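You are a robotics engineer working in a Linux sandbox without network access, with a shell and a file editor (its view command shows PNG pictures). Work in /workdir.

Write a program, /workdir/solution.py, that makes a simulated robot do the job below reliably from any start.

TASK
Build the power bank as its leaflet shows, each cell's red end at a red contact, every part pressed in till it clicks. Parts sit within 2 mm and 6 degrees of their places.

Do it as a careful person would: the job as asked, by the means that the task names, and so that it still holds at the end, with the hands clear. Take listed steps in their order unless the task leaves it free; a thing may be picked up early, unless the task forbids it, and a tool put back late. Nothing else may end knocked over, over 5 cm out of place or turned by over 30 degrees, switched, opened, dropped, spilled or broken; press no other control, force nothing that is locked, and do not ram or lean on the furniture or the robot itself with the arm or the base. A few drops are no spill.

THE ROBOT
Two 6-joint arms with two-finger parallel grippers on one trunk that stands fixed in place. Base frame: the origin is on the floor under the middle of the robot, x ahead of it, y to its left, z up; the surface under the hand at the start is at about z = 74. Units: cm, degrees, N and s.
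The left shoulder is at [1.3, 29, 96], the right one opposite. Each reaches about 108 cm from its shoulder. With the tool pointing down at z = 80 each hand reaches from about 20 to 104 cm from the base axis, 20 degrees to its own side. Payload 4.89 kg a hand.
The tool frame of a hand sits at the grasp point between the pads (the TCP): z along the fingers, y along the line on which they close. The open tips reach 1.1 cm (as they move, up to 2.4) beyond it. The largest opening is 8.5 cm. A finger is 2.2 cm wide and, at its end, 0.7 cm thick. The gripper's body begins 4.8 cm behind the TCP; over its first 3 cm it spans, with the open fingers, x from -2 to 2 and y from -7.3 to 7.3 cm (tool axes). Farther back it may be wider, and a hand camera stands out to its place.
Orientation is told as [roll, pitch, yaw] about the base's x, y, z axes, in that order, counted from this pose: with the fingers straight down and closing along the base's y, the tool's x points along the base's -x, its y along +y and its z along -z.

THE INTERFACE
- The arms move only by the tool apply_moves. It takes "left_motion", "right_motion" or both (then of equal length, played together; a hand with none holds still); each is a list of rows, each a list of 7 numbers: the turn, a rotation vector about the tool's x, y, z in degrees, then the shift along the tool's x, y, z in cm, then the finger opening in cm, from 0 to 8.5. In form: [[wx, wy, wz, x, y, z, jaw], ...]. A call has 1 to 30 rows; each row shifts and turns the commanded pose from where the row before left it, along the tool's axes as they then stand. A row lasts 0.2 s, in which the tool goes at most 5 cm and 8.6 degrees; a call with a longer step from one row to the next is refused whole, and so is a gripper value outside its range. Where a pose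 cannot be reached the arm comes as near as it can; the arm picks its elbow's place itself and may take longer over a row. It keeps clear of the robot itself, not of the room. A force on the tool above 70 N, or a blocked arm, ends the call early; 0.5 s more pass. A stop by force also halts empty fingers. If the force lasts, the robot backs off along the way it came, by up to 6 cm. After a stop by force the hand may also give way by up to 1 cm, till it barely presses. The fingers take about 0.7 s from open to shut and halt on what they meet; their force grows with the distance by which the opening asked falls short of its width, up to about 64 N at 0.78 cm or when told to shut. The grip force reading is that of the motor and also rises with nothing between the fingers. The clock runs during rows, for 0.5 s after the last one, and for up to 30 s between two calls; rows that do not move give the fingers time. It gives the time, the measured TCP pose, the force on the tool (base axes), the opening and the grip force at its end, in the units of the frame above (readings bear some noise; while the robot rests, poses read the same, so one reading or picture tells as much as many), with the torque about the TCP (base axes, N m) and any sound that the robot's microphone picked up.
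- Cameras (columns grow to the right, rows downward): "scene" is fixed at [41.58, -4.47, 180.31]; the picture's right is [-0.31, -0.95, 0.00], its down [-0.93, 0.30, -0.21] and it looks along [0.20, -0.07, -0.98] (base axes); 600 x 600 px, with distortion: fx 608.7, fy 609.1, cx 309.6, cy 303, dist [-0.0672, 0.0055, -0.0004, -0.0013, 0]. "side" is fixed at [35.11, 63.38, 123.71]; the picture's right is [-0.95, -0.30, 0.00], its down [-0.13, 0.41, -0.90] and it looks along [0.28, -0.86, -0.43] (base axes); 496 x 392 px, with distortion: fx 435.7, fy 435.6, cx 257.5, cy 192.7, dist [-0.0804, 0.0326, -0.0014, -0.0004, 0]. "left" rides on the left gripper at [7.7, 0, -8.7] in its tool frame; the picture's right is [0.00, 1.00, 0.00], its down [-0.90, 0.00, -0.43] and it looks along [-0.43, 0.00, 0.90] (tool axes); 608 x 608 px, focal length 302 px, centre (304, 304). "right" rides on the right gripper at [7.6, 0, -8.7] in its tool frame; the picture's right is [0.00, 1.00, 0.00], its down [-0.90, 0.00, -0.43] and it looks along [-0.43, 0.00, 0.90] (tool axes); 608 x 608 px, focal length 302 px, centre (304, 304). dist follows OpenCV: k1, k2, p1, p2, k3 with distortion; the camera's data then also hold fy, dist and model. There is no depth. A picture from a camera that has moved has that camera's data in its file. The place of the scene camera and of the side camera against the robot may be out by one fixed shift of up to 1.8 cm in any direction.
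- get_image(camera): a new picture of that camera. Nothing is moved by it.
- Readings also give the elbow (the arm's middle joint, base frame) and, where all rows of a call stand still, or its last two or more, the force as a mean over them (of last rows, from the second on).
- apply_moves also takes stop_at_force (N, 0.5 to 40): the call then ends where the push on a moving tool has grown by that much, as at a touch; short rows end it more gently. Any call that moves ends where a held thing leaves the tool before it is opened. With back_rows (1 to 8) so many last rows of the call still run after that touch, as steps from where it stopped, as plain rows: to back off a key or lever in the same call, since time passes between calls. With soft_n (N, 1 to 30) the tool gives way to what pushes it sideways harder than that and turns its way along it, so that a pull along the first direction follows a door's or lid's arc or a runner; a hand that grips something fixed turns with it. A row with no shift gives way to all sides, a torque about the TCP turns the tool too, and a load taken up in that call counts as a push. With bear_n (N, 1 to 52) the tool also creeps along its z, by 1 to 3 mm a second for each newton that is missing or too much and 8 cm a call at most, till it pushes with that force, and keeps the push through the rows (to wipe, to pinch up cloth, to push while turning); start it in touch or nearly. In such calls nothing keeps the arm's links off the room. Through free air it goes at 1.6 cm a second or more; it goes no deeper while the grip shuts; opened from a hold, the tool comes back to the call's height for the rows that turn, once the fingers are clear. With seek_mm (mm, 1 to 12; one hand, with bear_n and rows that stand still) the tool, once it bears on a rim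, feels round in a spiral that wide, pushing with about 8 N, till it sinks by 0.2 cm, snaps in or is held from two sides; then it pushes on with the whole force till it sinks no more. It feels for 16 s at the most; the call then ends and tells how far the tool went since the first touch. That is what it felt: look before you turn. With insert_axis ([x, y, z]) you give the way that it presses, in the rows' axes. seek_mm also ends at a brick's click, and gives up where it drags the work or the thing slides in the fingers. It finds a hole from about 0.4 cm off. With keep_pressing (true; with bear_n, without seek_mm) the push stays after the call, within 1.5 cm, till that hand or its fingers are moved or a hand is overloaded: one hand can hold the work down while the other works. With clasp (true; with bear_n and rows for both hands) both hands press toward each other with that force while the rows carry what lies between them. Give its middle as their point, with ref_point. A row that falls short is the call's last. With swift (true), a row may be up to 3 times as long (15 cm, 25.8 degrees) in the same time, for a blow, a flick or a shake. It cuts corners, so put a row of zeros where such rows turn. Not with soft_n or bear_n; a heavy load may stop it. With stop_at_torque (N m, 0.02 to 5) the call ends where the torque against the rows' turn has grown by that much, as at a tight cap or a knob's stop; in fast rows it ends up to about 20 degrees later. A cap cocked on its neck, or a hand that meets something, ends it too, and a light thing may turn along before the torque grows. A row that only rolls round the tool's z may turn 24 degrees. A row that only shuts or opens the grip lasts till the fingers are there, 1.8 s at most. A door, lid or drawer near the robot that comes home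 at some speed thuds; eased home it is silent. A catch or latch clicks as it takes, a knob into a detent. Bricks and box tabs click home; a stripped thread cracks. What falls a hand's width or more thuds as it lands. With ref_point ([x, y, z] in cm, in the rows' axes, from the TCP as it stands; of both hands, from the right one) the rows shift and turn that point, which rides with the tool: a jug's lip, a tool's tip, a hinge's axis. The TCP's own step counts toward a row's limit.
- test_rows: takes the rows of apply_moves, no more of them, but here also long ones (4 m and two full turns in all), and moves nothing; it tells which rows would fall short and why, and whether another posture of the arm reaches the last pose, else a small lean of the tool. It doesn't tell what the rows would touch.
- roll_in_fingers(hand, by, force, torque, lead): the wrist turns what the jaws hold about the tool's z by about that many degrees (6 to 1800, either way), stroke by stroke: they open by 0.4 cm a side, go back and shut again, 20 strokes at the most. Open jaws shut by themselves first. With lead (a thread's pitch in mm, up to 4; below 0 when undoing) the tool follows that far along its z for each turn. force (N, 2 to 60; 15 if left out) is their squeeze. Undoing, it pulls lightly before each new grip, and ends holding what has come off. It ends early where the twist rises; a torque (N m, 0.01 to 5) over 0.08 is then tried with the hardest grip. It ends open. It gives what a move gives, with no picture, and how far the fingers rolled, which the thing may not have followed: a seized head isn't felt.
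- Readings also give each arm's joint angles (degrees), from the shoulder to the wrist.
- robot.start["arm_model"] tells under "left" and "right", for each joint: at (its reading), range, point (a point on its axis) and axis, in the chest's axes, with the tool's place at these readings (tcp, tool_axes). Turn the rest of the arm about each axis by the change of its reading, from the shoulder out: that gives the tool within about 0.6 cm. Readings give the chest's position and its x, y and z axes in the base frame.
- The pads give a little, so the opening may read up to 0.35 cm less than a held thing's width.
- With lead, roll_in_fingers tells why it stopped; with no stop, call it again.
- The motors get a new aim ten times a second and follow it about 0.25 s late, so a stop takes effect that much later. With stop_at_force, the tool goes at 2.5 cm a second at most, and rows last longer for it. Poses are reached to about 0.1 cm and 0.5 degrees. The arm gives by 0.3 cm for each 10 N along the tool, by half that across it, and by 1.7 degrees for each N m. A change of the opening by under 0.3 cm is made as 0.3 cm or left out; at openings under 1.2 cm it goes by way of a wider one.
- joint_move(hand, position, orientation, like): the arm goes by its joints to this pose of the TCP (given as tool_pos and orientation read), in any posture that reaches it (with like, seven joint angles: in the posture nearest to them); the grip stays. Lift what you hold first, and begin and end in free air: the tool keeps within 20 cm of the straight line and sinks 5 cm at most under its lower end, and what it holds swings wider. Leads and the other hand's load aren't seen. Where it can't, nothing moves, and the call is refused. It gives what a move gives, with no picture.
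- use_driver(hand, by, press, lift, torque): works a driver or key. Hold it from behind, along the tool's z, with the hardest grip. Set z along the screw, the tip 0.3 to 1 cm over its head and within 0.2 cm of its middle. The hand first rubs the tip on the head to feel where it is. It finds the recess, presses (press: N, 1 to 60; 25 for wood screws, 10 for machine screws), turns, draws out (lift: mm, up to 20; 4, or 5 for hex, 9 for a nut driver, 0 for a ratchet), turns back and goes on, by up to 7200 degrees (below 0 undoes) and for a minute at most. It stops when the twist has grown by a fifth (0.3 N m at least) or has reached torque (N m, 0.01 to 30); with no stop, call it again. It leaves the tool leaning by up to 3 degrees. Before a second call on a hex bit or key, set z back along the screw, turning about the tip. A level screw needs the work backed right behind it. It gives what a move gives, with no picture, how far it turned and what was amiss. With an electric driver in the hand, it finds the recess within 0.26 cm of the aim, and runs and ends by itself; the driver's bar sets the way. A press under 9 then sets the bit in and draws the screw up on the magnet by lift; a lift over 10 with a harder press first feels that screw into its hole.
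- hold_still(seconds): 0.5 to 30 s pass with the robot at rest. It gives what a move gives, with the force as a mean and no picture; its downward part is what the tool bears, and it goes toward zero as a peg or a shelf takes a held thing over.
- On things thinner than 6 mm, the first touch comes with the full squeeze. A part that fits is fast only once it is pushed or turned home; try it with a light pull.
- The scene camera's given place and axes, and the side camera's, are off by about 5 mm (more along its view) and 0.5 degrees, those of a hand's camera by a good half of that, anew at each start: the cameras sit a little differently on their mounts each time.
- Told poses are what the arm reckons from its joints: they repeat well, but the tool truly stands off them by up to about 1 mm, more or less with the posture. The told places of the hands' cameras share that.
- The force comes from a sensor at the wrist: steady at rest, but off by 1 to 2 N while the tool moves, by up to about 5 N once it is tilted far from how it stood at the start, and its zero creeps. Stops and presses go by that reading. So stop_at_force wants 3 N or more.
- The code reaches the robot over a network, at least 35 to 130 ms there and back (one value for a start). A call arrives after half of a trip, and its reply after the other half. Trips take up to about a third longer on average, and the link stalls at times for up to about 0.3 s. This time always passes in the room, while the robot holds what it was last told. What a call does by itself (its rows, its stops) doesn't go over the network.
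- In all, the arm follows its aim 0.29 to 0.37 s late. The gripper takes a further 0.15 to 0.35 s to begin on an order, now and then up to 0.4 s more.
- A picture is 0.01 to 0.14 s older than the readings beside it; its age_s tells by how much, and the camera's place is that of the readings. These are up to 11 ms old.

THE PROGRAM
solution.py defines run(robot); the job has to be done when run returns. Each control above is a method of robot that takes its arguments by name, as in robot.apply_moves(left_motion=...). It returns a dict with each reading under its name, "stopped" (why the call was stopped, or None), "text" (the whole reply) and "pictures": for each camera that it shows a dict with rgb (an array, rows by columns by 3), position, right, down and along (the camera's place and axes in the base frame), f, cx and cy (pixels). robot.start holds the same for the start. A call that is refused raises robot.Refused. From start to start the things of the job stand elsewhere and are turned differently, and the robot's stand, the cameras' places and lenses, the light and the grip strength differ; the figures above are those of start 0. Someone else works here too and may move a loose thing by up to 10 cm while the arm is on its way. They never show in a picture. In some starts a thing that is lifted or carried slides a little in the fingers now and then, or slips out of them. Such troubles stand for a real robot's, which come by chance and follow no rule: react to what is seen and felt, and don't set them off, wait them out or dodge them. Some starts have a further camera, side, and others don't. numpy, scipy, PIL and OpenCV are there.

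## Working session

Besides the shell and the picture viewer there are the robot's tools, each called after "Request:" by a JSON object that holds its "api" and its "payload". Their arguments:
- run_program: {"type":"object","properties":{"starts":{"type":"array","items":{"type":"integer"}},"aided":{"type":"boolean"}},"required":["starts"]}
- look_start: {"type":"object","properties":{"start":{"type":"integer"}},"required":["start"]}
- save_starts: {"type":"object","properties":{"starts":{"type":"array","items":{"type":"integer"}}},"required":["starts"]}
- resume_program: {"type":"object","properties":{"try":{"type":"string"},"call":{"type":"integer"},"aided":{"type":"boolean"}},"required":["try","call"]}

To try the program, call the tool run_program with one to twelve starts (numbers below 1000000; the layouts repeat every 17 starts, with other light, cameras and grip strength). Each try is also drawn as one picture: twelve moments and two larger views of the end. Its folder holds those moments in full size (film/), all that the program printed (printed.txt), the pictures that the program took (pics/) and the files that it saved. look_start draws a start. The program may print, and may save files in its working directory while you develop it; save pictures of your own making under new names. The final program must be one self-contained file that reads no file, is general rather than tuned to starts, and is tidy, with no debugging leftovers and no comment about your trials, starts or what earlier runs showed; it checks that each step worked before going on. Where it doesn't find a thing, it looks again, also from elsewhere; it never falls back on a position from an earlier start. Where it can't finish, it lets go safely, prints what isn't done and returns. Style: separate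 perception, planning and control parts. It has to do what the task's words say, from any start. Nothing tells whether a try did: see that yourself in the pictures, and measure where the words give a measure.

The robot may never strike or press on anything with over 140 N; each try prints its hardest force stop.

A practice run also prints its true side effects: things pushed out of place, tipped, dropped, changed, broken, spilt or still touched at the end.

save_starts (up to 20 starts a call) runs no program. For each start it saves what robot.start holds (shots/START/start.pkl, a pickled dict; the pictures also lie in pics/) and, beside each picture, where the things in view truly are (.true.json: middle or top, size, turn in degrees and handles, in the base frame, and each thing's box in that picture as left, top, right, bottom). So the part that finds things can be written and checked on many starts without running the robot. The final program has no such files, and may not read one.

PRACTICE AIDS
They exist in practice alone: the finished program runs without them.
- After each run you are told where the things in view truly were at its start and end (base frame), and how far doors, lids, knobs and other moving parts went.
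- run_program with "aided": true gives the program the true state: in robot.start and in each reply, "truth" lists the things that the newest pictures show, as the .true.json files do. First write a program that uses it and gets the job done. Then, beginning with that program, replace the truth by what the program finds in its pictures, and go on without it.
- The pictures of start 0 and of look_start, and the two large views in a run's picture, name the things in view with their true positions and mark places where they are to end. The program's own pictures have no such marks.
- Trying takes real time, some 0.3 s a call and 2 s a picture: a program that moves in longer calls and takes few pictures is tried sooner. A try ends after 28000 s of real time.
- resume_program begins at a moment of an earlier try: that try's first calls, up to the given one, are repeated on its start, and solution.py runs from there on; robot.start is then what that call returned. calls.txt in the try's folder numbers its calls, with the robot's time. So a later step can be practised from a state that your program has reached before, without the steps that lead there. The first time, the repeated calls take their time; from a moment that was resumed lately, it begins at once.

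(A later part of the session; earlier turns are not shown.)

```bash
cd /workdir; cat dev/p3_planning.py
```

```text
# ===================================================================== Planning

LOOSE_TOP = 2.5     # no loose part stands higher above the table


def distance_to(solids, points):
    """How near the points come to the solids."""
    nearest = np.inf
    for pose, box in solids:
        local = carry(inverse(pose), points)
        nearest = min(nearest, np.linalg.norm(local - np.clip(local, *box), axis=-1).min())
    return nearest


def hand_points(opening):
    """Points on the underside of the fingers, the gripper and its camera."""
    boxes = [*hand_blocks(opening), block((-10, -2.4), (-2.5, 2.5), (6.5, 12))]
    return np.concatenate([lattice(np.linspace(low[0], high[0], 5), np.linspace(low[1], high[1], 3), low[2])
                           for low, high in boxes])


class Scene:
    """What is built so far and where the other parts are believed to be."""

    def __init__(self):
        self.room = Room(TABLE)
        self.loose = {}             # for each kind of part its likely poses, the surest first
        self.bank = None            # the pose of the bottom shell, once it lies on the building site
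        self.done = []
        self.strayed = set()        # the kinds of which a part has left the fingers out of place

    def wanted(self):
        parts = [step.part for step in LEAFLET if step not in self.done]
        return Counter(parts if self.bank is not None else [WHITE, *parts])

    def seat(self, step):
        return self.bank @ step.seat

    def height(self):
        return max([WHITE.top] + [step.seat[2, 3] + step.part.top for step in self.done])

    def host(self):
        """The topmost shell as it looks now, and its pose in the bank."""
        part, seat, cells = WHITE, np.eye(4), []
        for step in self.done:
            if step.part in (GREY, COVER):
                part, seat, cells = step.part, step.seat, []
            elif step.part is CELL:
                cells.append(step.seat[:3, 3] - seat[:3, 3])
        return replace(filled(part, np.array(cells)), rests=(seat[2, 3],)), seat

    def bank_solids(self, grow=0.0):
        if self.bank is None:
            return []
        return [(self.bank, replace(WHITE, top=self.height()).box(grow))]

    def built_solids(self):
        """The walls of the topmost shell and what is seated in it."""
        if self.bank is None:
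            return []
        host, place = self.host()
        inside = [(self.seat(step), step.part.box()) for step in self.done if step.part is not CELL and step.part.half[0] < 5]
        return [(self.bank @ place, wall) for wall in host.walls or [host.box()]] + inside

    def on_bank(self, pose, margin=0.3):
        return self.bank is not None and np.all(np.abs((inverse(self.bank) @ pose)[:2, 3]) < np.add(WHITE.half, margin))

    def sightings(self, view, part):
        """The loose parts of a kind that a view shows, on the table or on the bank, as (quality, pose)."""
        results = sight(view, part, self.room, self.bank_solids(0.3))
        if self.bank is not None and part in self.strayed:
            levels = np.arange(self.height(), self.height() - 2.3, -0.75) - part.bottom
            seats = [self.seat(step) for step in self.done if step.part is part]
            results += [(quality, pose) for quality, pose in sight(view, replace(part, rests=levels), self.room, tries=24, cluster=0.6)
                        if self.on_bank(pose, 1.5) and all(apart(pose, seat) > 0.6 for seat in seats)]
        return [(quality, pose) for quality, pose in results if quality > 0.3]

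    def obstacles(self, but):
        return self.loose_solids(but) + self.built_solids()

    def loose_solids(self, but=None):
        wanted = self.wanted()
        return [(pose, part.box()) for part, poses in self.loose.items()
                for pose in poses[:wanted[part]] if pose is not but]

    def revise(self, part, old, *new):
        """Puts new knowledge of a loose part in place of the old."""
        self.loose[part] = [*new, *(pose for pose in self.loose.get(part, [])
                                    if pose is not old and all(apart(pose, other) > 1.2 for other in new))]

    def site(self):
        """A bare place for the bottom shell, well within the reach of both hands."""
        room, shell = self.room, self.loose[WHITE][0]
        others = self.loose_solids(but=shell)
        footprint = lattice(np.linspace(-9.3, 9.3, 13), (-2.6, 0, 2.6), 0.5)
        surround = lattice(np.linspace(-11, 11, 15), np.linspace(-5, 5, 7), 0.5)

        def merit(site):
            points = carry(site, surround)
            own = np.all(np.abs(carry(inverse(shell), points)[:, :2]) < np.add(WHITE.half, 1.5), axis=1)
            bare = room.bare[np.searchsorted(room.XS, points[:, 0]), np.searchsorted(room.YS, points[:, 1])]
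            free = min(distance_to(others, carry(site, footprint)), 4.5)
            return 3 * free + 20 * np.mean(bare | own) - 0.25 * np.hypot(site[0, 3] - 45, site[1, 3] + 10)

        return max((frame(x, y, room.table, -90) for x in range(37, 58) for y in range(-22, 5, 2)), key=merit)


class Reach:
    """What one arm can reach in the room, from the lengths of its links."""
    SPAN, SIDE_STEP, WRIST, HAND, GIRTH = 80.5, 13.4, 10.0, 24.2, 7.5

    def __init__(self, start, side, room):
        self.shoulder = np.add(start["chest position"], start["arm_model"][side]["point"][0])
        self.inward, self.room = 1 if side == "right" else -1, room
        self.park = frame(74, self.shoulder[1] + 4 * self.inward, room.table + 36)

    def heading(self, hand):
        x, y, _ = carry(hand, (0, 0, self.HAND)) - self.shoulder
        return np.degrees(np.arctan2(y, x) - self.inward * np.arcsin(min(1, self.SIDE_STEP / np.hypot(x, y))))

    def wound(self, hand):
        """The hand's yaw as the wrist comes to it without passing its stop."""
        heading = self.heading(hand)
        return heading + wrapped(yaw_of(hand) - heading)

    def allows(self, hand, points=hand_points(5)):
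        """Whether the hand can be at this pose, with the arm and these points of it clear of the room."""
        across = frame(yaw=self.heading(hand))[:3, 1]
        outward = np.cross(across, hand[:3, 2])
        outward /= np.linalg.norm(outward)
        wrist = carry(hand, (0, 0, self.HAND)) - self.WRIST * outward - self.inward * self.SIDE_STEP * across
        points = carry(hand, points)
        return (np.linalg.norm(wrist - self.shoulder) < self.SPAN and outward @ hand[:3, 0] > np.cos(np.radians(163))
                and min(wrist[1] - self.GIRTH, points[:, 1].min() - 0.3) > self.room.wall
                and not self.room.behind_leaflet(points, 0.5).any())

    def between(self, start, goal, stride=4.5, sweep=8.0):
        """Poses along the straight way, near enough together for one row each."""
        first, last = (np.r_[pose[:3, 3], self.wound(pose), pitch_of(pose), roll_of(pose)] for pose in (start, goal))
        span = last - first
        count = int(max(np.linalg.norm(span[:3]) / stride, np.abs(span[3:]).sum() / sweep)) + 1
        return [frame(*(first + span * k / count)) for k in range(1, count + 1)]

    def route(self, start, goal, level, points):
        """Corners of a way on which these points of the hand and its load stay above a level."""
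        ends = [raised(pose, max(0, level - carry(pose, points)[:, 2].min())) for pose in (start, goal)]
        leave, arrive = (frame(0.4 * (58 - pose[0, 3]), 0.4 * (-12 - pose[1, 3]), 2) @ pose for pose in ends)
        for middle in ([], [leave], [arrive], [leave, arrive]):
            corners = [ends[0], *middle, ends[1]]
            poses = [pose for pair in zip(corners, corners[1:]) for pose in self.between(*pair)]
            if all(self.allows(pose, points) for pose in poses[1:-1]):
                break
        return [*corners, goal]


@dataclass(eq=False)
class Grasp:
    pose: np.ndarray            # the part's pose, under the turn in which it will be seated
    hand: np.ndarray            # the hand's pose relative to the part
    opening: float
    cost: float


def holds_on(part):
    """Poses of the hand relative to a part, as (cost, pose), the plainest first."""
    slack = min(4.0, part.half[0] - 2) if part.half[0] > 3 else 0
    holds = []
    for flip, shift, pitch in product((0, 180), np.unique(np.linspace(-slack, slack, 5)), (0, -12, 12, -24, 24)):
        drop = 1.1 * np.sin(np.radians(abs(pitch)))
        level = max(part.tip_level, min(part.bottom + 0.25, part.tip_level) + drop)
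        if level < part.top - 0.15:
            hand = frame(part.grip_shift + shift, 0, level, flip, pitch) @ frame(z=fingertip(part.width))
            holds.append((flip / 300 + abs(shift) / 2 + abs(pitch) / 5, hand))
    return sorted(holds, key=lambda hold: hold[0])


def plan_grasp(reach, now, part, pose, seat, obstacles):
    """The best grasp on a part with which this arm can also bring it to its seat, or None."""
    best = None
    for cost, hand in holds_on(part):
        if best and cost > best.cost:
            break
        if not reach.allows(seat @ hand):
            continue
        for turn, margin in product(part.turns, (part.margin, 0.7)):
            turned, opening = pose @ frame(yaw=turn), part.width + margin
            points, place = hand_points(opening), turned @ hand
            if all(reach.allows(raised(place, lift), points) for lift in (0, 6)):
                winding = sum(abs(reach.wound(place) - reach.wound(other)) for other in (now, seat @ hand))
                crowding = max(0, 0.5 - distance_to(obstacles, carry(place, points)))
                crossing = max(0, reach.inward * place[1, 3] - 12)
                total = cost + winding / 500 + 12 * crowding + crossing / 4 + part.margin - margin
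                if not best or total < best.cost:
                    best = Grasp(turned, hand, opening, total)
    return best


def plan_drag(reach, part, pose):
    """How to hook a part that lies along the wall and draw it out: (opening, first pose, last pose) or None."""
    opening = float(np.clip(2 * part.half[0] - 2, 0, 8))
    facing = levelled(pose) @ frame(yaw=90 if pose[0, 0] < 0 else -90)
    way = next((way for way in range(2, 18) if reach.allows(frame(*pose[:3, 3] + (0, way, 3)))), None)
    for (flip, pitch), shift in product(((0, -27), (0, -32), (180, 45), (180, 52)), (0, -0.35, 0.35)):
        lean = np.radians(abs(pitch))
        behind = part.half[1] + 0.3 + 1.1 * np.cos(lean) + (part.top - part.bottom) * np.tan(lean)
        tips = facing @ frame(behind, shift * opening, part.bottom + 0.25 + 1.1 * np.sin(lean), flip, pitch)
        hook = tips @ frame(z=fingertip(opening))
        if way and reach.allows(hook, hand_points(opening)):
            return opening, hook, frame(y=way + 2.5) @ hook
    return None


def top_view(reach, part, hand, level):
    """A pose above a grasp from which the camera looks down on the part, the fingertips above this level."""
    above = raised(hand, level + 2.4 - hand[2, 3])
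    forward = levelled(hand)[:3, 0]
    options = [(3, 5), (0, 6), (-4, 8)] if part.half[0] > 5 else [(7, 0), (4, 2), (0, 4), (-4, 6)]
    poses = [frame(*(ahead * forward + [0, 0, rise])) @ above for ahead, rise in options]
    return next((pose for pose in poses if reach.allows(pose)), raised(above, 3))


def side_views(hover):
    """Poses on both sides of the one over a seat, from which the camera sees past a held shell."""
    return [frame(*(side * levelled(hover)[:3, 1])) @ hover for side in (-7.5, 7.5)]


def calibration_views(shell):
    """Hand poses turned and tilted about a shell, which reveal how the camera is mounted."""
    stations = [(-4, 5, 0, 0, 0), (4, -5, 0, 18, 0), (3, 3, 45, 0, 20), (-5, 0, 90, -12, 0), (5, 0, 90, 22, 0),
                (0, -3, 135, 0, -20), (-3, -5, 180, 0, 0), (0, 5, 180, 0, 0)]
    return [shell @ frame(x, y, 1, *attitude) @ frame(4, 0, 9) for x, y, *attitude in stations]


def survey_views(side, table, again):
    """Poses from which one hand's camera takes in its half of the table; others each time."""
    y = (-33 if side == "right" else 9) + (0, 4, -2)[again % 3]
    return [frame(x + (0, -4, 3)[again % 3], y, table + 24) for x in (52, 77)]


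def views_around(reach, now, place, height):
    """Three poses, with the TCP this high above a place, from which the camera sees it from different sides."""
    spread = (height + 9) / 15
    options = [[frame(*place, yaw) @ frame(7.7 - spread * x, spread * y, height) for x, y in ((10, 0), (-1, 8), (-1, -8))]
               for yaw in (yaw_of(now), 0, -90, 90)]
    return max((list(filter(reach.allows, poses)) for poses in options), key=len)
```

```bash
cd /workdir; cat dev/p4_control.py
```

```text
# ====================================================================== Control

class Setback(Exception):
    """Something did not go as meant; the step may be tried again."""


class Arm:
    """One arm with its gripper and camera."""
    TOOL_AXES = np.array([-1, 1, -1])

    def __init__(self, robot, side, room):
        self.robot, self.side, self.room = robot, side, room
        self.reach, self.eye = Reach(robot.start, side, room), Eye()
        self.load = self.grip = None        # the held part and its pose in the hand
        self.clicked = False
        self.note(robot.start)
        self.aim, self.jaw = self.pose, min(8.5, self.opening)

    def note(self, reply):
        roll, pitch, yaw = reply[f"{self.side}_orientation"]
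        self.pose = frame(*reply[f"{self.side}_tool_pos"], yaw, pitch, roll)
        self.opening, self.squeeze = reply[f"{self.side}_gripper_width"], reply[f"{self.side}_grip_force"]
        self.push = reply[f"{self.side}_force"][2]
        self.clicked |= "snap" in str(reply.get("heard"))

    def play(self, poses, **options):
        """Leads the hand through these poses, one row each."""
        for first in range(0, len(poses), 30):
            chunk = [self.aim, *poses[first:first + 30]]
            motions = [untwist(inverse(before) @ after) for before, after in zip(chunk, chunk[1:])]
            rows = [np.r_[motion[3:] * self.TOOL_AXES, motion[:3] * self.TOOL_AXES, self.jaw].tolist()
                    for motion in motions]
            reply = self.robot.apply_moves(**{f"{self.side}_motion": rows}, **options)
            self.note(reply)
            self.aim = self.pose if reply["stopped"] else chunk[-1]
            if reply["stopped"]:
                raise Setback(f"the {self.side} arm stopped: {reply['stopped']}")

    def move(self, *corners, stride=4.5, **options):
        """Moves along straight lines through free air and comes to rest."""
        poses = [self.aim]
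        for corner in corners:
            if np.abs(corner - poses[-1]).max() > 1e-3:
                poses += self.reach.between(poses[-1], corner, stride)
        self.play([*poses[1:], corners[-1]], **options)
        lag = untwist(inverse(self.aim) @ self.pose)
        miss = np.linalg.norm(lag[:3])
        self.aim = self.aim @ twist(lag * (1 if miss > 0.15 else 0.2))
        if miss > 1:
            raise Setback(f"the {self.side} arm fell short of its way")

    def travel(self, goal, level):
        """Goes to a pose with the fingers and the load above this level on the way."""
        points = hand_points(self.jaw)
        if self.load:
            points = np.r_[points, carry(self.grip, lattice(*self.load.box().T))]
        self.move(*self.reach.route(self.aim, goal, level, points))

    def settle(self, goal, tolerance):
        """Moves to a pose; joints that stick short of it are freed by a small sway."""
        self.move(goal)
        for turn in range(8):
            if apart(self.pose, goal) < tolerance:
                return
            sway = frame(0.15 * np.cos(2.4 * turn), 0.15 * np.sin(2.4 * turn), 0.15) @ goal
            self.move(sway, goal)

    def set_jaw(self, opening):
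        self.jaw = float(np.clip(opening, 0, 8.5))
        self.play([self.aim] * 3)

    def let_go(self, play=0.4):
        width, self.load, self.grip = self.load.width, None, None
        self.set_jaw(width + play)

    def bear_down(self, goal, limit, stride=0.3):
        """Sinks toward a pose in short steps until it is there, something clicks or it pushes with this force."""
        idle, clicked = self.push, self.clicked
        for _ in range(30):
            height, force = self.pose[2, 3] - goal[2, 3], self.push - idle
            if height < 0.05 or force > limit or self.clicked != clicked:
                break
            drift = (goal - self.pose)[:2, 3] * (0.7 if force > 4 else 0)
            self.play([frame(*drift, -min(stride, height)) @ self.aim])
        return self.pose[2, 3] - goal[2, 3]

    def look(self):
        picture = self.robot.get_image(camera=self.side)["pictures"][self.side]
        opening = self.load.width + 0.25 if self.load else self.opening
        view = View(picture, self.eye, self.pose, opening, self.room.table)
        view.load = [(self.pose @ self.grip, self.load.box(0.15))] if self.load else []
        return view


class Builder:
    """Works through the leaflet."""
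    ATTEMPTS, FULL_PRESS = 8, 50

    def __init__(self, robot):
        self.scene = Scene()
        self.arms = [Arm(robot, side, self.scene.room) for side in ("right", "left")]
        self.surveys = 0

    def build(self):
        self.persist(self.lay_out_shell)
        for arm in self.arms:
            self.persist(self.calibrate, arm)
        for step in LEAFLET:
            self.persist(self.fit, step)

    def persist(self, action, *arguments):
        for attempt in range(self.ATTEMPTS):
            try:
                return action(*arguments)
            except Setback as setback:
                print(f"Setback: {setback}")
                self.recover()
        raise Setback("too many setbacks")

    @property
    def headroom(self):
        """The level above which a hand and its load are clear of everything on the table."""
        return self.scene.room.table + max(LOOSE_TOP, self.scene.height()) + 0.7

    def use(self, arm):
        if arm is not self.arm:
            self.park(self.arm)
            self.arm = arm

    def park(self, arm):
        arm.travel(arm.reach.park, self.headroom + 5)

    # ------------------------------------------------------------ finding

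    def survey(self):
        """Looks over the whole table with both hands and lists the loose parts."""
        scene, views = self.scene, []
        for arm in sorted(self.arms, key=lambda arm: arm is not self.arm):
            for pose in survey_views(arm.side, scene.room.table, self.surveys):
                arm.travel(pose, self.headroom + 5)
                views.append(arm.look())
            self.park(arm)
        if not self.surveys:
            scene.room.chart(views)
        self.surveys += 1
        if scene.bank is not None:
            self.spot_bank(views)
        found = inventory(views, scene.wanted(), scene.room, scene.bank_solids(0.5))
        scene.loose = {part: [pose for _, pose in results] for part, results in found.items()}

    def spot_bank(self, views):
        host, place = self.scene.host()
        results = [result for view in views for result in sight(view, host, self.scene.room, view.load, 3)]
        quality, pose = max(results, key=lambda result: result[0], default=(0, None))
        if quality > 0.3:
            self.scene.bank = levelled(pose) @ inverse(place)
        return quality > 0.3

    def find_bank(self):
        """Looks for the bank around where it was; from higher up if the hand is empty."""
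        arm, bank = self.arm, self.scene.bank
        for x, y in ((3, 0), (3, 8), (3, -8), (12, 6), (-6, -6)):
            if arm.load:
                pose = frame(*carry(bank, (x, y, 0))[:2], arm.pose[2, 3]) @ frame(*-arm.pose[:3, 3]) @ arm.pose
            else:
                pose = bank @ frame(x, y, 20)
            if arm.reach.allows(pose):
                arm.travel(pose, self.headroom)
                if self.spot_bank([arm.look()]):
                    return
        raise Setback("the bank is not to be seen")

    def measure_bank(self, views, solids=(), shift=0.9):
        """Measures the bank in these views; tells whether they all show it where it was."""
        host, place = self.scene.host()
        pose, support = follow(host, self.scene.bank @ place, views, STANDING, lambda view: [*view.load, *solids], shift)
        if min(support) > 0.5:
            self.scene.bank = levelled(pose) @ inverse(place)
        return min(support) > 0.5

    def calibrate(self, arm):
        """Finds how a hand's camera is mounted, from views of the bottom shell."""
        self.use(arm)
        self.find_bank()
        poses, views = calibration_views(self.scene.bank), []
        for pose in filter(arm.reach.allows, poses):
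            arm.travel(pose, self.headroom)
            views.append(arm.look())
        sightings = [(view, lock_on(view, WHITE, self.scene.bank, (), 1.0, 4), ()) for view in views]
        pose, support = measure(WHITE, sightings, self.scene.bank, STANDING, [0.3] * 3 + [0.4] * 3)
        if min(support) < 0.6:
            arm.eye.correction = np.eye(4)
            raise Setback("the views of the bottom shell disagree")
        self.scene.bank = levelled(pose)

    # ------------------------------------------------------------ taking

    def choose(self, part, seat):
        """The arm, the loose part and the grasp that make the least work."""
        scene, options = self.scene, []
        for rough, arm in product(scene.loose[part][:1 if part in scene.strayed else scene.wanted()[part]], self.arms):
            grasp = plan_grasp(arm.reach, arm.pose, part, rough, seat, scene.obstacles(but=rough))
            if grasp:
                options.append((grasp.cost + (arm is not self.arm) + apart(rough, seat) / 8, arm, rough, grasp))
        return min(options, key=lambda option: option[0])[1:] if options else None

    def inspect(self, part, rough, hand):
        """Looks down on a loose part and notes where it is; returns the view and its pose, or None."""
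        scene, arm = self.scene, self.arm
        level = max(rough[2, 3] + part.top, scene.room.table + LOOSE_TOP) + 1.5
        if scene.on_bank(rough, 11):
            level = max(level, self.headroom + 0.5)
        pose = top_view(arm.reach, part, hand, level)
        for rise in (0, 10):
            arm.travel(raised(pose, rise), self.headroom + 1)
            view = arm.look()
            results = [(quality - apart(found, rough) / 20, found) for quality, found in scene.sightings(view, part)]
            if results:
                found = max(results, key=lambda result: result[0])[1]
                scene.revise(part, rough, found)
                turn = wrapped((yaw_of(found) - yaw_of(rough)) * len(part.turns)) / len(part.turns)
                return (view, found) if not rise and apart(found, rough) < 2 and abs(turn) < 25 else None
        scene.revise(part, rough)
        return None

    def draw_from_wall(self, part):
        """Pulls a part that lies too near the wall for any grasp out into the open."""
        scene, arm = self.scene, self.arms[0]
        self.use(arm)
        rough = scene.loose[part][0]
        plan = plan_drag(arm.reach, part, rough)
        if not plan:
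            scene.revise(part, rough)
            return
        arm.jaw = 8
        arm.travel(raised(plan[1], 12), self.headroom + 2)
        pose, (support,) = follow(part, rough, [arm.look()], FLAT, shift=1.5, turn=6)
        plan = plan_drag(arm.reach, part, pose)
        if support < 0.4 or not plan:
            scene.revise(part, rough)
            return
        arm.jaw, hook, drawn = plan
        arm.move(raised(hook, 4))
        arm.move(hook, stop_at_force=10)
        arm.move(drawn, stride=0.7)
        arm.move(frame(y=-1, z=6) @ drawn)
        scene.revise(part, rough, frame(y=apart(hook, drawn) - 1) @ pose)

    def take(self, part, seat):
        """Picks up a part of this kind so that it can be brought to this seat."""
        for _ in range(8):
            if not self.scene.loose.get(part):
                self.survey()
                continue
            choice = self.choose(part, seat)
            if not choice:
                self.draw_from_wall(part)
                continue
            arm, rough, grasp = choice
            self.use(arm)
            arm.jaw = grasp.opening
            sighting = self.inspect(part, rough, grasp.pose @ grasp.hand)
            if sighting and self.grasp(part, *sighting, seat):
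                return
        raise Setback(f"no {part.name} is to be had")

    def grasp(self, part, first_view, rough, seat):
        """Measures a part from just above it and takes it; tells whether it was still there."""
        scene, arm = self.scene, self.arm
        grasp = plan_grasp(arm.reach, arm.pose, part, rough, seat, scene.obstacles(but=rough))
        if not grasp:
            return False
        clear = part.top - part.tip_level + 1.6
        arm.jaw = grasp.opening
        arm.travel(raised(grasp.pose @ grasp.hand, clear), arm.pose[2, 3] - 3)
        pose, support = follow(part, grasp.pose, [first_view, arm.look()], LYING, turn=3)
        if min(support) < 0.35:
            return False
        pose = at_rest(part, pose, scene.room.table)
        hand = pose @ grasp.hand
        arm.move(raised(hand, clear - 1), hand, stop_at_force=8)
        arm.set_jaw(part.width - part.squeeze)
        if arm.squeeze < 4 or abs(arm.opening - part.width + 0.1) > 0.4:
            raise Setback(f"the fingers did not close on the {part.name}")
        x, _, z = carry(inverse(arm.pose), pose[:3, 3])
        arm.load, arm.grip, arm.clicked = part, inverse(grasp.hand), False
        arm.grip[:3, 3] = x, 0, z
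        scene.revise(part, rough)
        arm.move(raised(hand, 1.5), stride=0.8)
        return True

    def measure_load(self, view):
        """Measures where the held part sits between the fingers."""
        arm = self.arm
        if arm.load is not PANE:
            pose, (support,) = follow(arm.load, view.hand @ arm.grip, [view], HELD, shift=0.6, turn=0)
            if support < 0.4:
                raise Setback(f"the {arm.load.name} is not where it was in the fingers")
            arm.grip = inverse(view.hand) @ pose
            view.load = [(pose, arm.load.box(0.15))]

    # ------------------------------------------------------------ setting and pressing

    def lay_out_shell(self):
        """Moves the bottom shell to the building site."""
        while not self.scene.loose.get(WHITE):
            if self.surveys >= 4:
                raise Setback("the bottom shell is not to be seen")
            self.survey()
        site = self.scene.site()
        self.take(WHITE, site)
        self.scene.bank = self.put_down(site)

    def put_down(self, place):
        arm = self.arm
        goal = place @ inverse(arm.grip)
        arm.travel(raised(goal, 0.8), self.headroom)
        arm.bear_down(raised(goal, -0.3), 3, 0.2)
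        pose = levelled(arm.pose @ arm.grip)
        arm.let_go(1.0)
        arm.move(raised(arm.aim, 3))
        return raised(pose, place[2, 3] - pose[2, 3])

    def fit(self, step):
        """Takes a part, sets it into its seat, presses it home and checks it."""
        if not self.arm.load:
            self.take(step.part, self.scene.seat(step))
        self.set_in(step, self.line_up(step))
        self.scene.strayed.add(step.part)
        if not self.arm.clicked:
            self.press_home(step)
        self.check_seated(step)
        self.scene.strayed.discard(step.part)

    def line_up(self, step):
        """Measures the seat and the held part; returns the hand's pose with the part in its seat."""
        scene, arm, part = self.scene, self.arm, step.part
        hover = scene.height() + 0.45 - step.seat[2, 3] - part.bottom
        for _ in range(5):
            over = raised(scene.seat(step) @ inverse(arm.grip), hover)
            views = []
            for pose in sorted(side_views(over), key=lambda pose: apart(pose, arm.pose)) if part.half[0] > 5 else [over]:
                arm.travel(pose, self.headroom - 0.25)
                views.append(arm.look())
                self.measure_load(views[-1])
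            if self.measure_bank(views):
                goal = scene.seat(step) @ inverse(arm.grip)
                if apart(goal, over) < 0.5:
                    arm.move(raised(goal, hover))
                    return goal
            elif not self.spot_bank(views):
                self.find_bank()
        raise Setback(f"the seat of the {part.name} is not to be seen")

    def set_in(self, step, goal):
        """Lowers the held part into its seat and lets go of it."""
        arm = self.arm
        if step.part is FUSE:
            arm.move(raised(goal, 1.0))
            view = arm.look()
            self.measure_load(view)
            self.measure_bank([view], shift=0.15)
            goal = self.scene.seat(step) @ inverse(arm.grip)
            arm.settle(raised(goal, 0.85), 0.02)
            arm.bear_down(raised(goal, -0.1), 38, 0.25)
        else:
            release = raised(goal, step.release)
            arm.settle(raised(release, 0.45), 0.05)
            if arm.bear_down(release, 5, 0.25) > 0.3:
                arm.move(raised(release, 1.5))
                raise Setback(f"the {step.part.name} does not enter its seat")
        arm.let_go()
        arm.move(raised(goal, step.release + 2.5), stride=1.0)

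    def press_home(self, step):
        """Checks how the part lies in its seat and presses it with the shut fingers till it clicks."""
        scene, arm, part = self.scene, self.arm, step.part
        for spot_x in step.spots * (1 if len(step.spots) > 1 else 2):
            view = arm.look()
            pose, (support,) = follow(part, raised(scene.seat(step), 0.5 * step.release), [view], LYING / 3)
            if part.half[0] < 5:
                self.measure_bank([view], [(pose, part.box(0.1))], 0.5)
            if part is not PANE and (support < 0.35 or apart(pose, scene.seat(step)) > 0.45):
                break
            tips = scene.seat(step) @ frame(spot_x, 0, step.face + fingertip(0))
            tips = min((tips, tips @ frame(yaw=180)), key=lambda hand: abs(wrapped(yaw_of(hand) - yaw_of(arm.pose))))
            arm.jaw = 0
            arm.move(raised(tips, 2.5), raised(tips, 2.5))
            arm.set_jaw(0)
            arm.move(raised(tips, 0.6 * step.release + 0.15))
            height = arm.bear_down(raised(tips, -0.5), self.FULL_PRESS) - 0.5
            arm.move(raised(tips, 2.5), stride=1.5)
            if arm.clicked and height < 0.2:
                return
            arm.set_jaw(part.width + 0.5)
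        scene.revise(part, None, pose)
        raise Setback(f"the {part.name} has not clicked in")

    def check_seated(self, step):
        """Looks down on a part that has clicked and on the bank, which the press may have shifted."""
        scene, arm, part = self.scene, self.arm, step.part
        seat = scene.seat(step)
        hand = min((seat, seat @ frame(yaw=180)), key=lambda hand: abs(wrapped(yaw_of(hand) - yaw_of(arm.pose))))
        scene.done.append(step)
        arm.jaw = 3
        arm.travel(top_view(arm.reach, part, hand, self.headroom + 0.5), self.headroom)
        view = arm.look()
        if self.measure_bank([view]) and part is not PANE:
            pose, _ = follow(part, scene.seat(step), [view], FLAT, shift=0.4)
            if apart(pose, scene.seat(step)) > 0.2:
                print(f"The {part.name} has clicked but seems {10 * apart(pose, scene.seat(step)):.0f} mm off its place.")

    # ------------------------------------------------------------ getting clear

    def recover(self):
        """Lifts the working hand clear, keeping only what it still holds."""
        arm = self.arm
        try:
            arm.play([arm.aim] * 2)
            if arm.load and (arm.squeeze < 4 or arm.opening > arm.load.width + 0.4):
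                self.scene.revise(arm.load, None, self.fallen(arm))
                self.scene.strayed.add(arm.load)
                arm.let_go(1.0)
            elif not arm.load and arm.squeeze > 4 and arm.jaw > 0:
                arm.set_jaw(arm.opening + 0.8)
            arm.move(raised(arm.pose, max(0, self.headroom + 4 - arm.pose[2, 3])), stride=1.5)
        except Setback as setback:
            print(f"Setback: {setback}")

    def fallen(self, arm):
        """Where the part that has left the fingers would lie."""
        pose = levelled(arm.pose @ arm.grip)
        return raised(pose, self.scene.room.table - arm.load.bottom - pose[2, 3])

    def finish(self):
        """Puts down what is still held and takes the hands away."""
        arm = self.arm
        arm.jaw = 8.5 if not arm.load else arm.jaw
        self.park(arm)


def run(robot):
    builder = Builder(robot)
    try:
        builder.build()
    except (Setback, robot.Refused) as reason:
        print(f"Giving up: {reason}")
    try:
        builder.finish()
    except (Setback, robot.Refused) as reason:
        print(f"The hands may not be clear: {reason}")
    missing = [step.part.name for step in LEAFLET if step not in builder.scene.done]
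    print("Not fitted: " + ", ".join(missing) if missing else "The power bank is built; every part clicked in.")
```

```bash
cd /workdir; cat dev/hook.py; cat dev/x1.py; cat dev/x2.py; cat tmp/t.py tmp/ds.py
```

```text
# ---- dev hooks
import pickle as _pk, base64 as _b64
_L=open('log.txt','w',buffering=1);_S={'n':0,'t':0,'truth':None,'quiet':0,'q':[]}
_NM={'white bottom shell':'white bottom','grey middle shell':'grey middle','cell':'lithium','torch module':'torch','control board':'control','fuse':'fuse','display':'charge','top cover':'top cover','window pane':'pane','power button':'button'}
def _f(T): return f'({T[0,3]:.2f},{T[1,3]:.2f},{T[2,3]:.2f}) y{yaw_of(T):.1f} p{pitch_of(T):.1f} r{roll_of(T):.1f}'
def _log(*a): print(f"[{_S['n']}]",*a,file=_L)
def _true(part,pose,truth):
    c=[t for t in truth or [] if _NM[part.name.split(',')[0]] in t['name']]
    if not c: return ''
    mid=carry(pose,(0,0,(part.top+part.bottom)/2 if 'shell' not in part.name else (0.75 if 'white' in part.name else 1.19)))
    t=min(c,key=lambda t:np.linalg.norm(t['centre']-mid));k=len(part.turns)
    return f"err {np.round(mid-t['centre'],2)} {wrapped((yaw_of(pose)-t['yaw'])*k)/k:.1f} tilt {t['tilt']}"
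class _R:
    def __init__(s,r): s.r=r;s.start=r.start;s.Refused=r.Refused
    def __getattr__(s,k):
        def f(**a):
            d=getattr(s.r,k)(**a);_S['n']+=1;_S['t']=d.get('time',_S['t'])
            if k=='get_image': _S['truth']=d.get('truth')
            else:
                h='left' if 'left_motion' in a else 'right';rows=a.get(h+'_motion',[]);w=d[h+'_gripper_width']
                _log(h[0],len(rows),d[h+'_tool_pos'],d[h+'_orientation'],f"tip {d[h+'_tool_pos'][2]-fingertip(w)-74:.2f} F",d[h+'_force'],'w',w,d[h+'_grip_force'],d.get('heard',''),d['stopped'] or '',*[x for x in d['text'].split('\n') if 'short' in x or 'reach' in x][:1])
            return d
        return f
_look=Arm.look
def _look2(s):
    v=_look(s);v.truth=_S['truth'];v.n=_S['n']
    _pk.dump(dict(hand=v.hand,side=s.side,white=s.eye.white,corr=s.eye.correction,opening=s.load.width+0.25 if s.load else s.opening,truth=v.truth,load=s.load and s.load.name,grip=s.grip),open(f'v{v.n}.pkl','wb'));return v
Arm.look=_look2
_measure=measure
def measure(part,sightings,prior,spread,mount_spread=None):
    pose,sup=_measure(part,sightings,prior,spread,mount_spread);v=sightings[-1][0]
    if not _S['quiet']:
        _log('   fit',part.name,[x[0].n for x in sightings],_f(pose),np.round(sup,2),_true(part,pose,v.truth),'inhand '+_f(inverse(v.hand)@pose) if spread is HELD else '')
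        if mount_spread is not None: _log('   cal',np.round(untwist(v.eye.correction),3))
    return pose,sup
_sight=sight
def sight(view,part,*a,**k):
    _S['quiet']+=1;r=_sight(view,part,*a,**k);_S['quiet']-=1
    _log('   sight',part.name,view.n,' | '.join(f'{q:.2f} {_f(p)[:-12]}' for q,p in r[:4])) if not _S['q'] else 0;return r
_survey=Builder.survey
def _survey2(b):
    _S['q']=1;_survey(b);_S['q']=0;W=b.scene.wanted();_log('survey wall',b.scene.room.wall,*[p.name[:7]+' '+' '.join(f'({x[0,3]:.0f},{x[1,3]:.0f})' for x in v[:W[p]]) for p,v in b.scene.loose.items()]);_pk.dump(b.scene.room.__dict__,open('room.pkl','wb'))
Builder.survey=_survey2
def _state(b):
    return dict(n=_S['n'],room=dict(b.scene.room.__dict__,bare=np.packbits(b.scene.room.bare)),loose={p.name:v for p,v in b.scene.loose.items()},bank=b.scene.bank,done=len(b.scene.done),arm=b.arm.side,
                arms=[(a.eye.white,a.eye.correction,a.aim,a.jaw,a.reach.shoulder) for a in b.arms])
_persist=Builder.persist
def _persist2(b,action,*a):
    k=LEAFLET.index(a[0]) if a and a[0] in LEAFLET else action.__name__
    if isinstance(k,int):
        _pk.dump(_state(b),open(f'state{k}.pkl','wb'))
        if k>=STOP: raise Setback('dev stop')
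    _log('=====',k,a[0].part.name if isinstance(k,int) else '',f"t={_S['t']}")
    return _persist(b,action,*a)
Builder.persist=_persist2
def print(*a,**k):
    import builtins
    if 'file' in k: return builtins.print(*a,**k)
    _log('PRINT',*a)
    if not str(a[0]).startswith('Setback'): builtins.print(f"[{_S['n']}]",*[str(x)[:100] for x in a])
if STATE:
    _st=_pk.loads(_b64.b64decode(STATE));_init=Builder.__init__
    def _init2(b,robot):
        robot.start.setdefault('arm_model',{s:{'point':[x[4]-robot.start['chest position']]} for s,x in zip(('right','left'),_st['arms'])})
        _init(b,robot);_S['n']=_st['n'];r=b.scene.room;sh=r.bare.shape;r.__dict__.update(_st['room']);r.bare=np.unpackbits(r.bare)[:sh[0]*sh[1]].reshape(sh)>0
        P={s.part.name:s.part for s in LEAFLET};b.scene.loose={P[n]:v for n,v in _st['loose'].items() if n in P};b.scene.bank=_st['bank'];b.scene.done=LEAFLET[:_st['done']];b.surveys=1
        for a,x in zip(b.arms,_st['arms']):
            a.eye.white,a.eye.correction,a.aim,a.jaw=x[:4]
            if a.side==_st['arm']: b.arm=a
    def _build(b):
        if 'EXP' in globals(): return EXP(b)
        for step in LEAFLET[len(b.scene.done):]: b.persist(b.fit,step)
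    Builder.__init__=_init2;Builder.build=_build
_run=run
def run(robot): _run(_R(robot))
def meeting(place, right, left):
    up, across = right[:3, 2] + left[:3, 2], left[:3, 2] - right[:3, 2]
    up, across = up / np.linalg.norm(up), across / np.linalg.norm(across)
    pose = frame(*place); pose[:3, :3] = np.cross(across, up), across, up
    return pose
def snap(b,name,cam):
    p=b.arms[0].robot.r.get_image(camera=cam)['pictures'][cam];cv2.imwrite(f'{name}.png',p['rgb'][...,::-1])
def EXP(b):
    R,L=b.arms;sc=b.scene
    for k,(part,free) in enumerate(((FUSE,0.12),(BUTTON,0.22),(TORCH,0.12),(DISPLAY,0.12),(BOARD,0.12))):
        step=next(s for s in LEAFLET if s.part is part)
        try:
            b.use(R);b.arms=[R];b.take(part,sc.seat(step));b.arms=[R,L]
            top=inverse(R.grip);flip=0 if top[0,0]>0 else 180
            w=0.45 if part is BUTTON else part.width
            side=frame(yaw=flip)@frame(-0.15 if part is FUSE else -0.3 if part is BUTTON else 0,0,part.tip_level-free-1.1,180,-90)@frame(z=fingertip(w))
            P=meeting((57,0,83),top,side)
            _log('meet',_f(P@top),_f(P@side))
            R.travel(P@top,b.headroom)
            L.jaw=w+1.0
            L.travel(P@side@frame(z=6),b.headroom+3);L.look();snap(b,f'{k}side','side');
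            L.move(P@side@frame(z=2.5));L.look();R.look()
            if part is BOARD:
                L.move(P@side@frame(z=6));b.park(L);R.move(frame(0,-6,0)@P@top@frame(pitch=-35));R.let_go(2);R.move(R.aim@frame(z=4));
            else:
                L.move(P@side,stride=0.5,stop_at_force=6);L.look();snap(b,f'{k}side2','side')
                L.set_jaw(w-0.4);L.look()
                R.let_go(1.0);R.move(R.aim@frame(z=4),stride=1);L.look();b.park(R);b.arm=L
                low=np.min(carry(inverse(side),lattice(*part.box().T))[:,2])
                G=frame(52+5*k,-3,74-low+0.35,-60);L.travel(G,b.headroom);L.set_jaw(w+1);L.move(raised(G,3))
        except Setback as e:
            print('X',e);b.recover()
            for a in b.arms: a.load=None;a.jaw=4;b.park(a)
    b.use(R);R.jaw=4
    for x in (54,64):
        for yaw in (0,90,-90):
            R.travel(frame(x,-3,81,yaw)@frame(5,0,0),b.headroom);R.look()
def EXP(b):
    import json,zlib
    R,L=b.arms;sc=b.scene
    b.persist(b.lay_out_shell)
    for arm in b.arms: b.persist(b.calibrate,arm)
    for step in LEAFLET[:2]: b.persist(b.fit,step)
    rng=np.random.default_rng(int(abs(sc.bank[0,3])*1e4));out=[]
    tray=np.mean([sc.loose[p][0][:3,3] for p in (TORCH,BOARD,DISPLAY,PANE,FUSE)],0);ctray=np.mean([p[:3,3] for p in sc.loose[CELL]],0)
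    for part in (GREY,COVER,CELL,CELL,PANE,FUSE,FUSE,BUTTON,TORCH,DISPLAY,BOARD):
        step=next(s for s in LEAFLET if s.part is part)
        try:
            b.take(part,sc.seat(step));a=b.arm;k=rng.random()
            if part in (GREY,COVER): P=sc.bank@frame(rng.uniform(-3,3),(-1 if part is GREY else 1)*rng.uniform(2.8,4),0,rng.uniform(-10,10));P=P if k<0.6 else frame(*(tray+[-8,0,0] if part is COVER else [33,-35,0])[:2],74,rng.uniform(-120,-60))
            else:
                c=tray if k<0.35 and part is not CELL else ctray if k<0.45 else sc.bank[:3,3] if k<0.7 else np.array([55,-12,0])
                P=frame(*c[:2]+rng.uniform(-1,1,2)*([2,8] if 0.45<=k<0.7 else [7,7]),74,rng.uniform(-130,-20))
            lean=0 if rng.random()<0.5 or part.half[0]>5 else rng.uniform(35,60)
            G=raised(P,3.3-part.bottom+(2 if lean else 0))@inverse(a.grip)@frame(z=-2)@frame(pitch=-lean)@frame(z=2)
            if not a.reach.allows(G): G=frame(55,-12,81,-90)
            a.travel(G,b.headroom);drop=(a.pose@a.grip)[:3,3];a.let_go(1.2);a.move(raised(a.aim,5));a.jaw=8.5
            rec=dict(part=part.name,drop=drop.tolist(),lean=lean,high=[],low=[],bank=sc.bank.tolist())
            for pose in views_around(a.reach,levelled(a.pose),[*drop[:2],75],16):
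                a.travel(pose,b.headroom+3);v=a.look();rec['high'].append(v.n)
            c=[t for t in v.truth if _NM[part.name] in t['name']]
            t=min(c,key=lambda t:np.linalg.norm(t['centre']-drop)) if c else dict(centre=[*drop[:2],75]);rec['truth']=t
            for pose in views_around(a.reach,a.pose,t['centre'],7 if part.half[0]<5 else 11):
                a.travel(pose,b.headroom+1);v=a.look();rec['low'].append(v.n)
            out.append(rec);json.dump(out,open('drops.json','w'))
        except Setback as e:
            print('X',e);b.recover();sc.strayed.clear()
            if b.arm.load: b.arm.let_go(1)
Builder.build=EXP
from ds import *
import sys,time
from multiprocessing import Pool
def known(r,v):
    K=[];c0=np.array(r['truth']['centre'])
    for t in {tuple(t['centre']):t for n in r['high'] for t in LV(r['run'],n).truth}.values():
        if np.linalg.norm(t['centre']-c0)<0.15: continue
        T=frame(*t['centre'],t['yaw'])
        if 'lithium' in t['name']: K+=[(('green','red')[k],carry(T,CELL.patches[k].points*1.05)) for k in (0,1)]
        if 'fuse' in t['name']: K+=[('red',carry(T,lattice((-.8,.8),(-.8,.8),(0,.8))))]
    return K
def job(i):
    r=D[i];P=r['P'];c=np.array(r['truth']['centre']);t=time.time();out=f"{i} {P.name[:6]} t{r['truth']['tilt']:3d}";near=np.array(r['drop']);K=known(r,0)
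    for key,rad in (('high',12),('low',2)):
        V=[LV(r['run'],n) for n in r[key]];clues=[Evidence(v,P,K) for v in V]
        M=likely_places(P,clues,near,rad,Room(74),4 if rad>5 else 2)
        q,T=find_any_way(P,clues,M,73.95) if len(M) else (0,np.eye(4))
        mid=carry(T,(0,0,(P.top+P.bottom)/2));near=c+[.3,-.3,0];tl=tilt_of(T)
        if P is PANE: tl=min(tl,180-tl)
        out+=f" | q{q:.2f} e{np.linalg.norm(mid-c):.2f} t{tl:3.0f}"
    bad=np.linalg.norm(mid-c)>0.25 or (P is not CELL and abs(tl-r['truth']['tilt'])>12)
    ims=[]
    for v in V:
        im,M=crop(v,c,2.6 if P is not CELL else 4);p=v.project(carry(T,P.skin.points))@M[:,:2].T+M[:,2]
        vis=(P.skin.normals@T[:3,:3].T)@(v.camera[:3,3]-T[:3,3])>0
        for x,cn in zip(p[vis],P.skin.colours[vis]):
            if cn!='any': cv2.circle(im,tuple(np.int32(np.clip(x,-999,999))),1,(255,255,0) if cn==P.skin.colours[0] else (255,0,255),-1)
        cv2.putText(im,str(i),(2,12),0,0.45,(0,255,255),1);ims.append(im)
    return out+f' {time.time()-t:.0f}s'+' BAD'*int(bad),ims if bad or len(sys.argv)>2 else []
if __name__=='__main__':
    cv2.setNumThreads(1)
    I=[i for P in (FUSE,BUTTON,TORCH,DISPLAY,BOARD,PANE,CELL) for i,r in enumerate(D) if r['P'] is P and (sys.argv[1]=='all' or any(a==str(i) or a in P.name for a in sys.argv[1].split(',')))]
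    R=Pool(2).map(job,I,1);print('\n'.join(o for o,_ in R));ims=sum((x for _,x in R),[])
    if ims: sheet(ims,9)
from lv import *
import glob,json
D=[]
for f in sorted(glob.glob('/workdir/runs/021*/drops.json')):
    for r in json.load(open(f)):
        r['run']=f.split('/')[-2];r['P']=next(s.part for s in LEAFLET if s.part.name==r['part'])
        if 'tilt' in r['truth']: D.append(r)
def crop(v,c,half,size=160):
    p=v.project(np.array([c]))[0];s=half*v.focal/np.linalg.norm(v.camera[:3,3]-c);k=size/2/s
    M=np.array([[k,0,size/2-k*p[0]],[0,k,size/2-k*p[1]]]);return cv2.warpAffine(np.uint8(v.rgb-8)[...,::-1],M,(size,size),flags=cv2.INTER_CUBIC),M
def sheet(ims,n):
    while len(ims)%n: ims.append(ims[0]*0)
    cv2.imwrite('/workdir/tmp/a.png',np.vstack([np.hstack(ims[k:k+n]) for k in range(0,len(ims),n)]))
if __name__=='__main__':
    ims=[]
    for P in (FUSE,BUTTON,TORCH,DISPLAY,BOARD,PANE):
        for i,r in enumerate(D):
            if r['P'] is P:
                im,_=crop(LV(r['run'],r['low'][0]),np.array(r['truth']['centre']),3.2);cv2.putText(im,f"{i} t{r['truth']['tilt']}",(2,12),0,0.45,(0,255,255),1);ims.append(im)
    sheet(ims,10)
```

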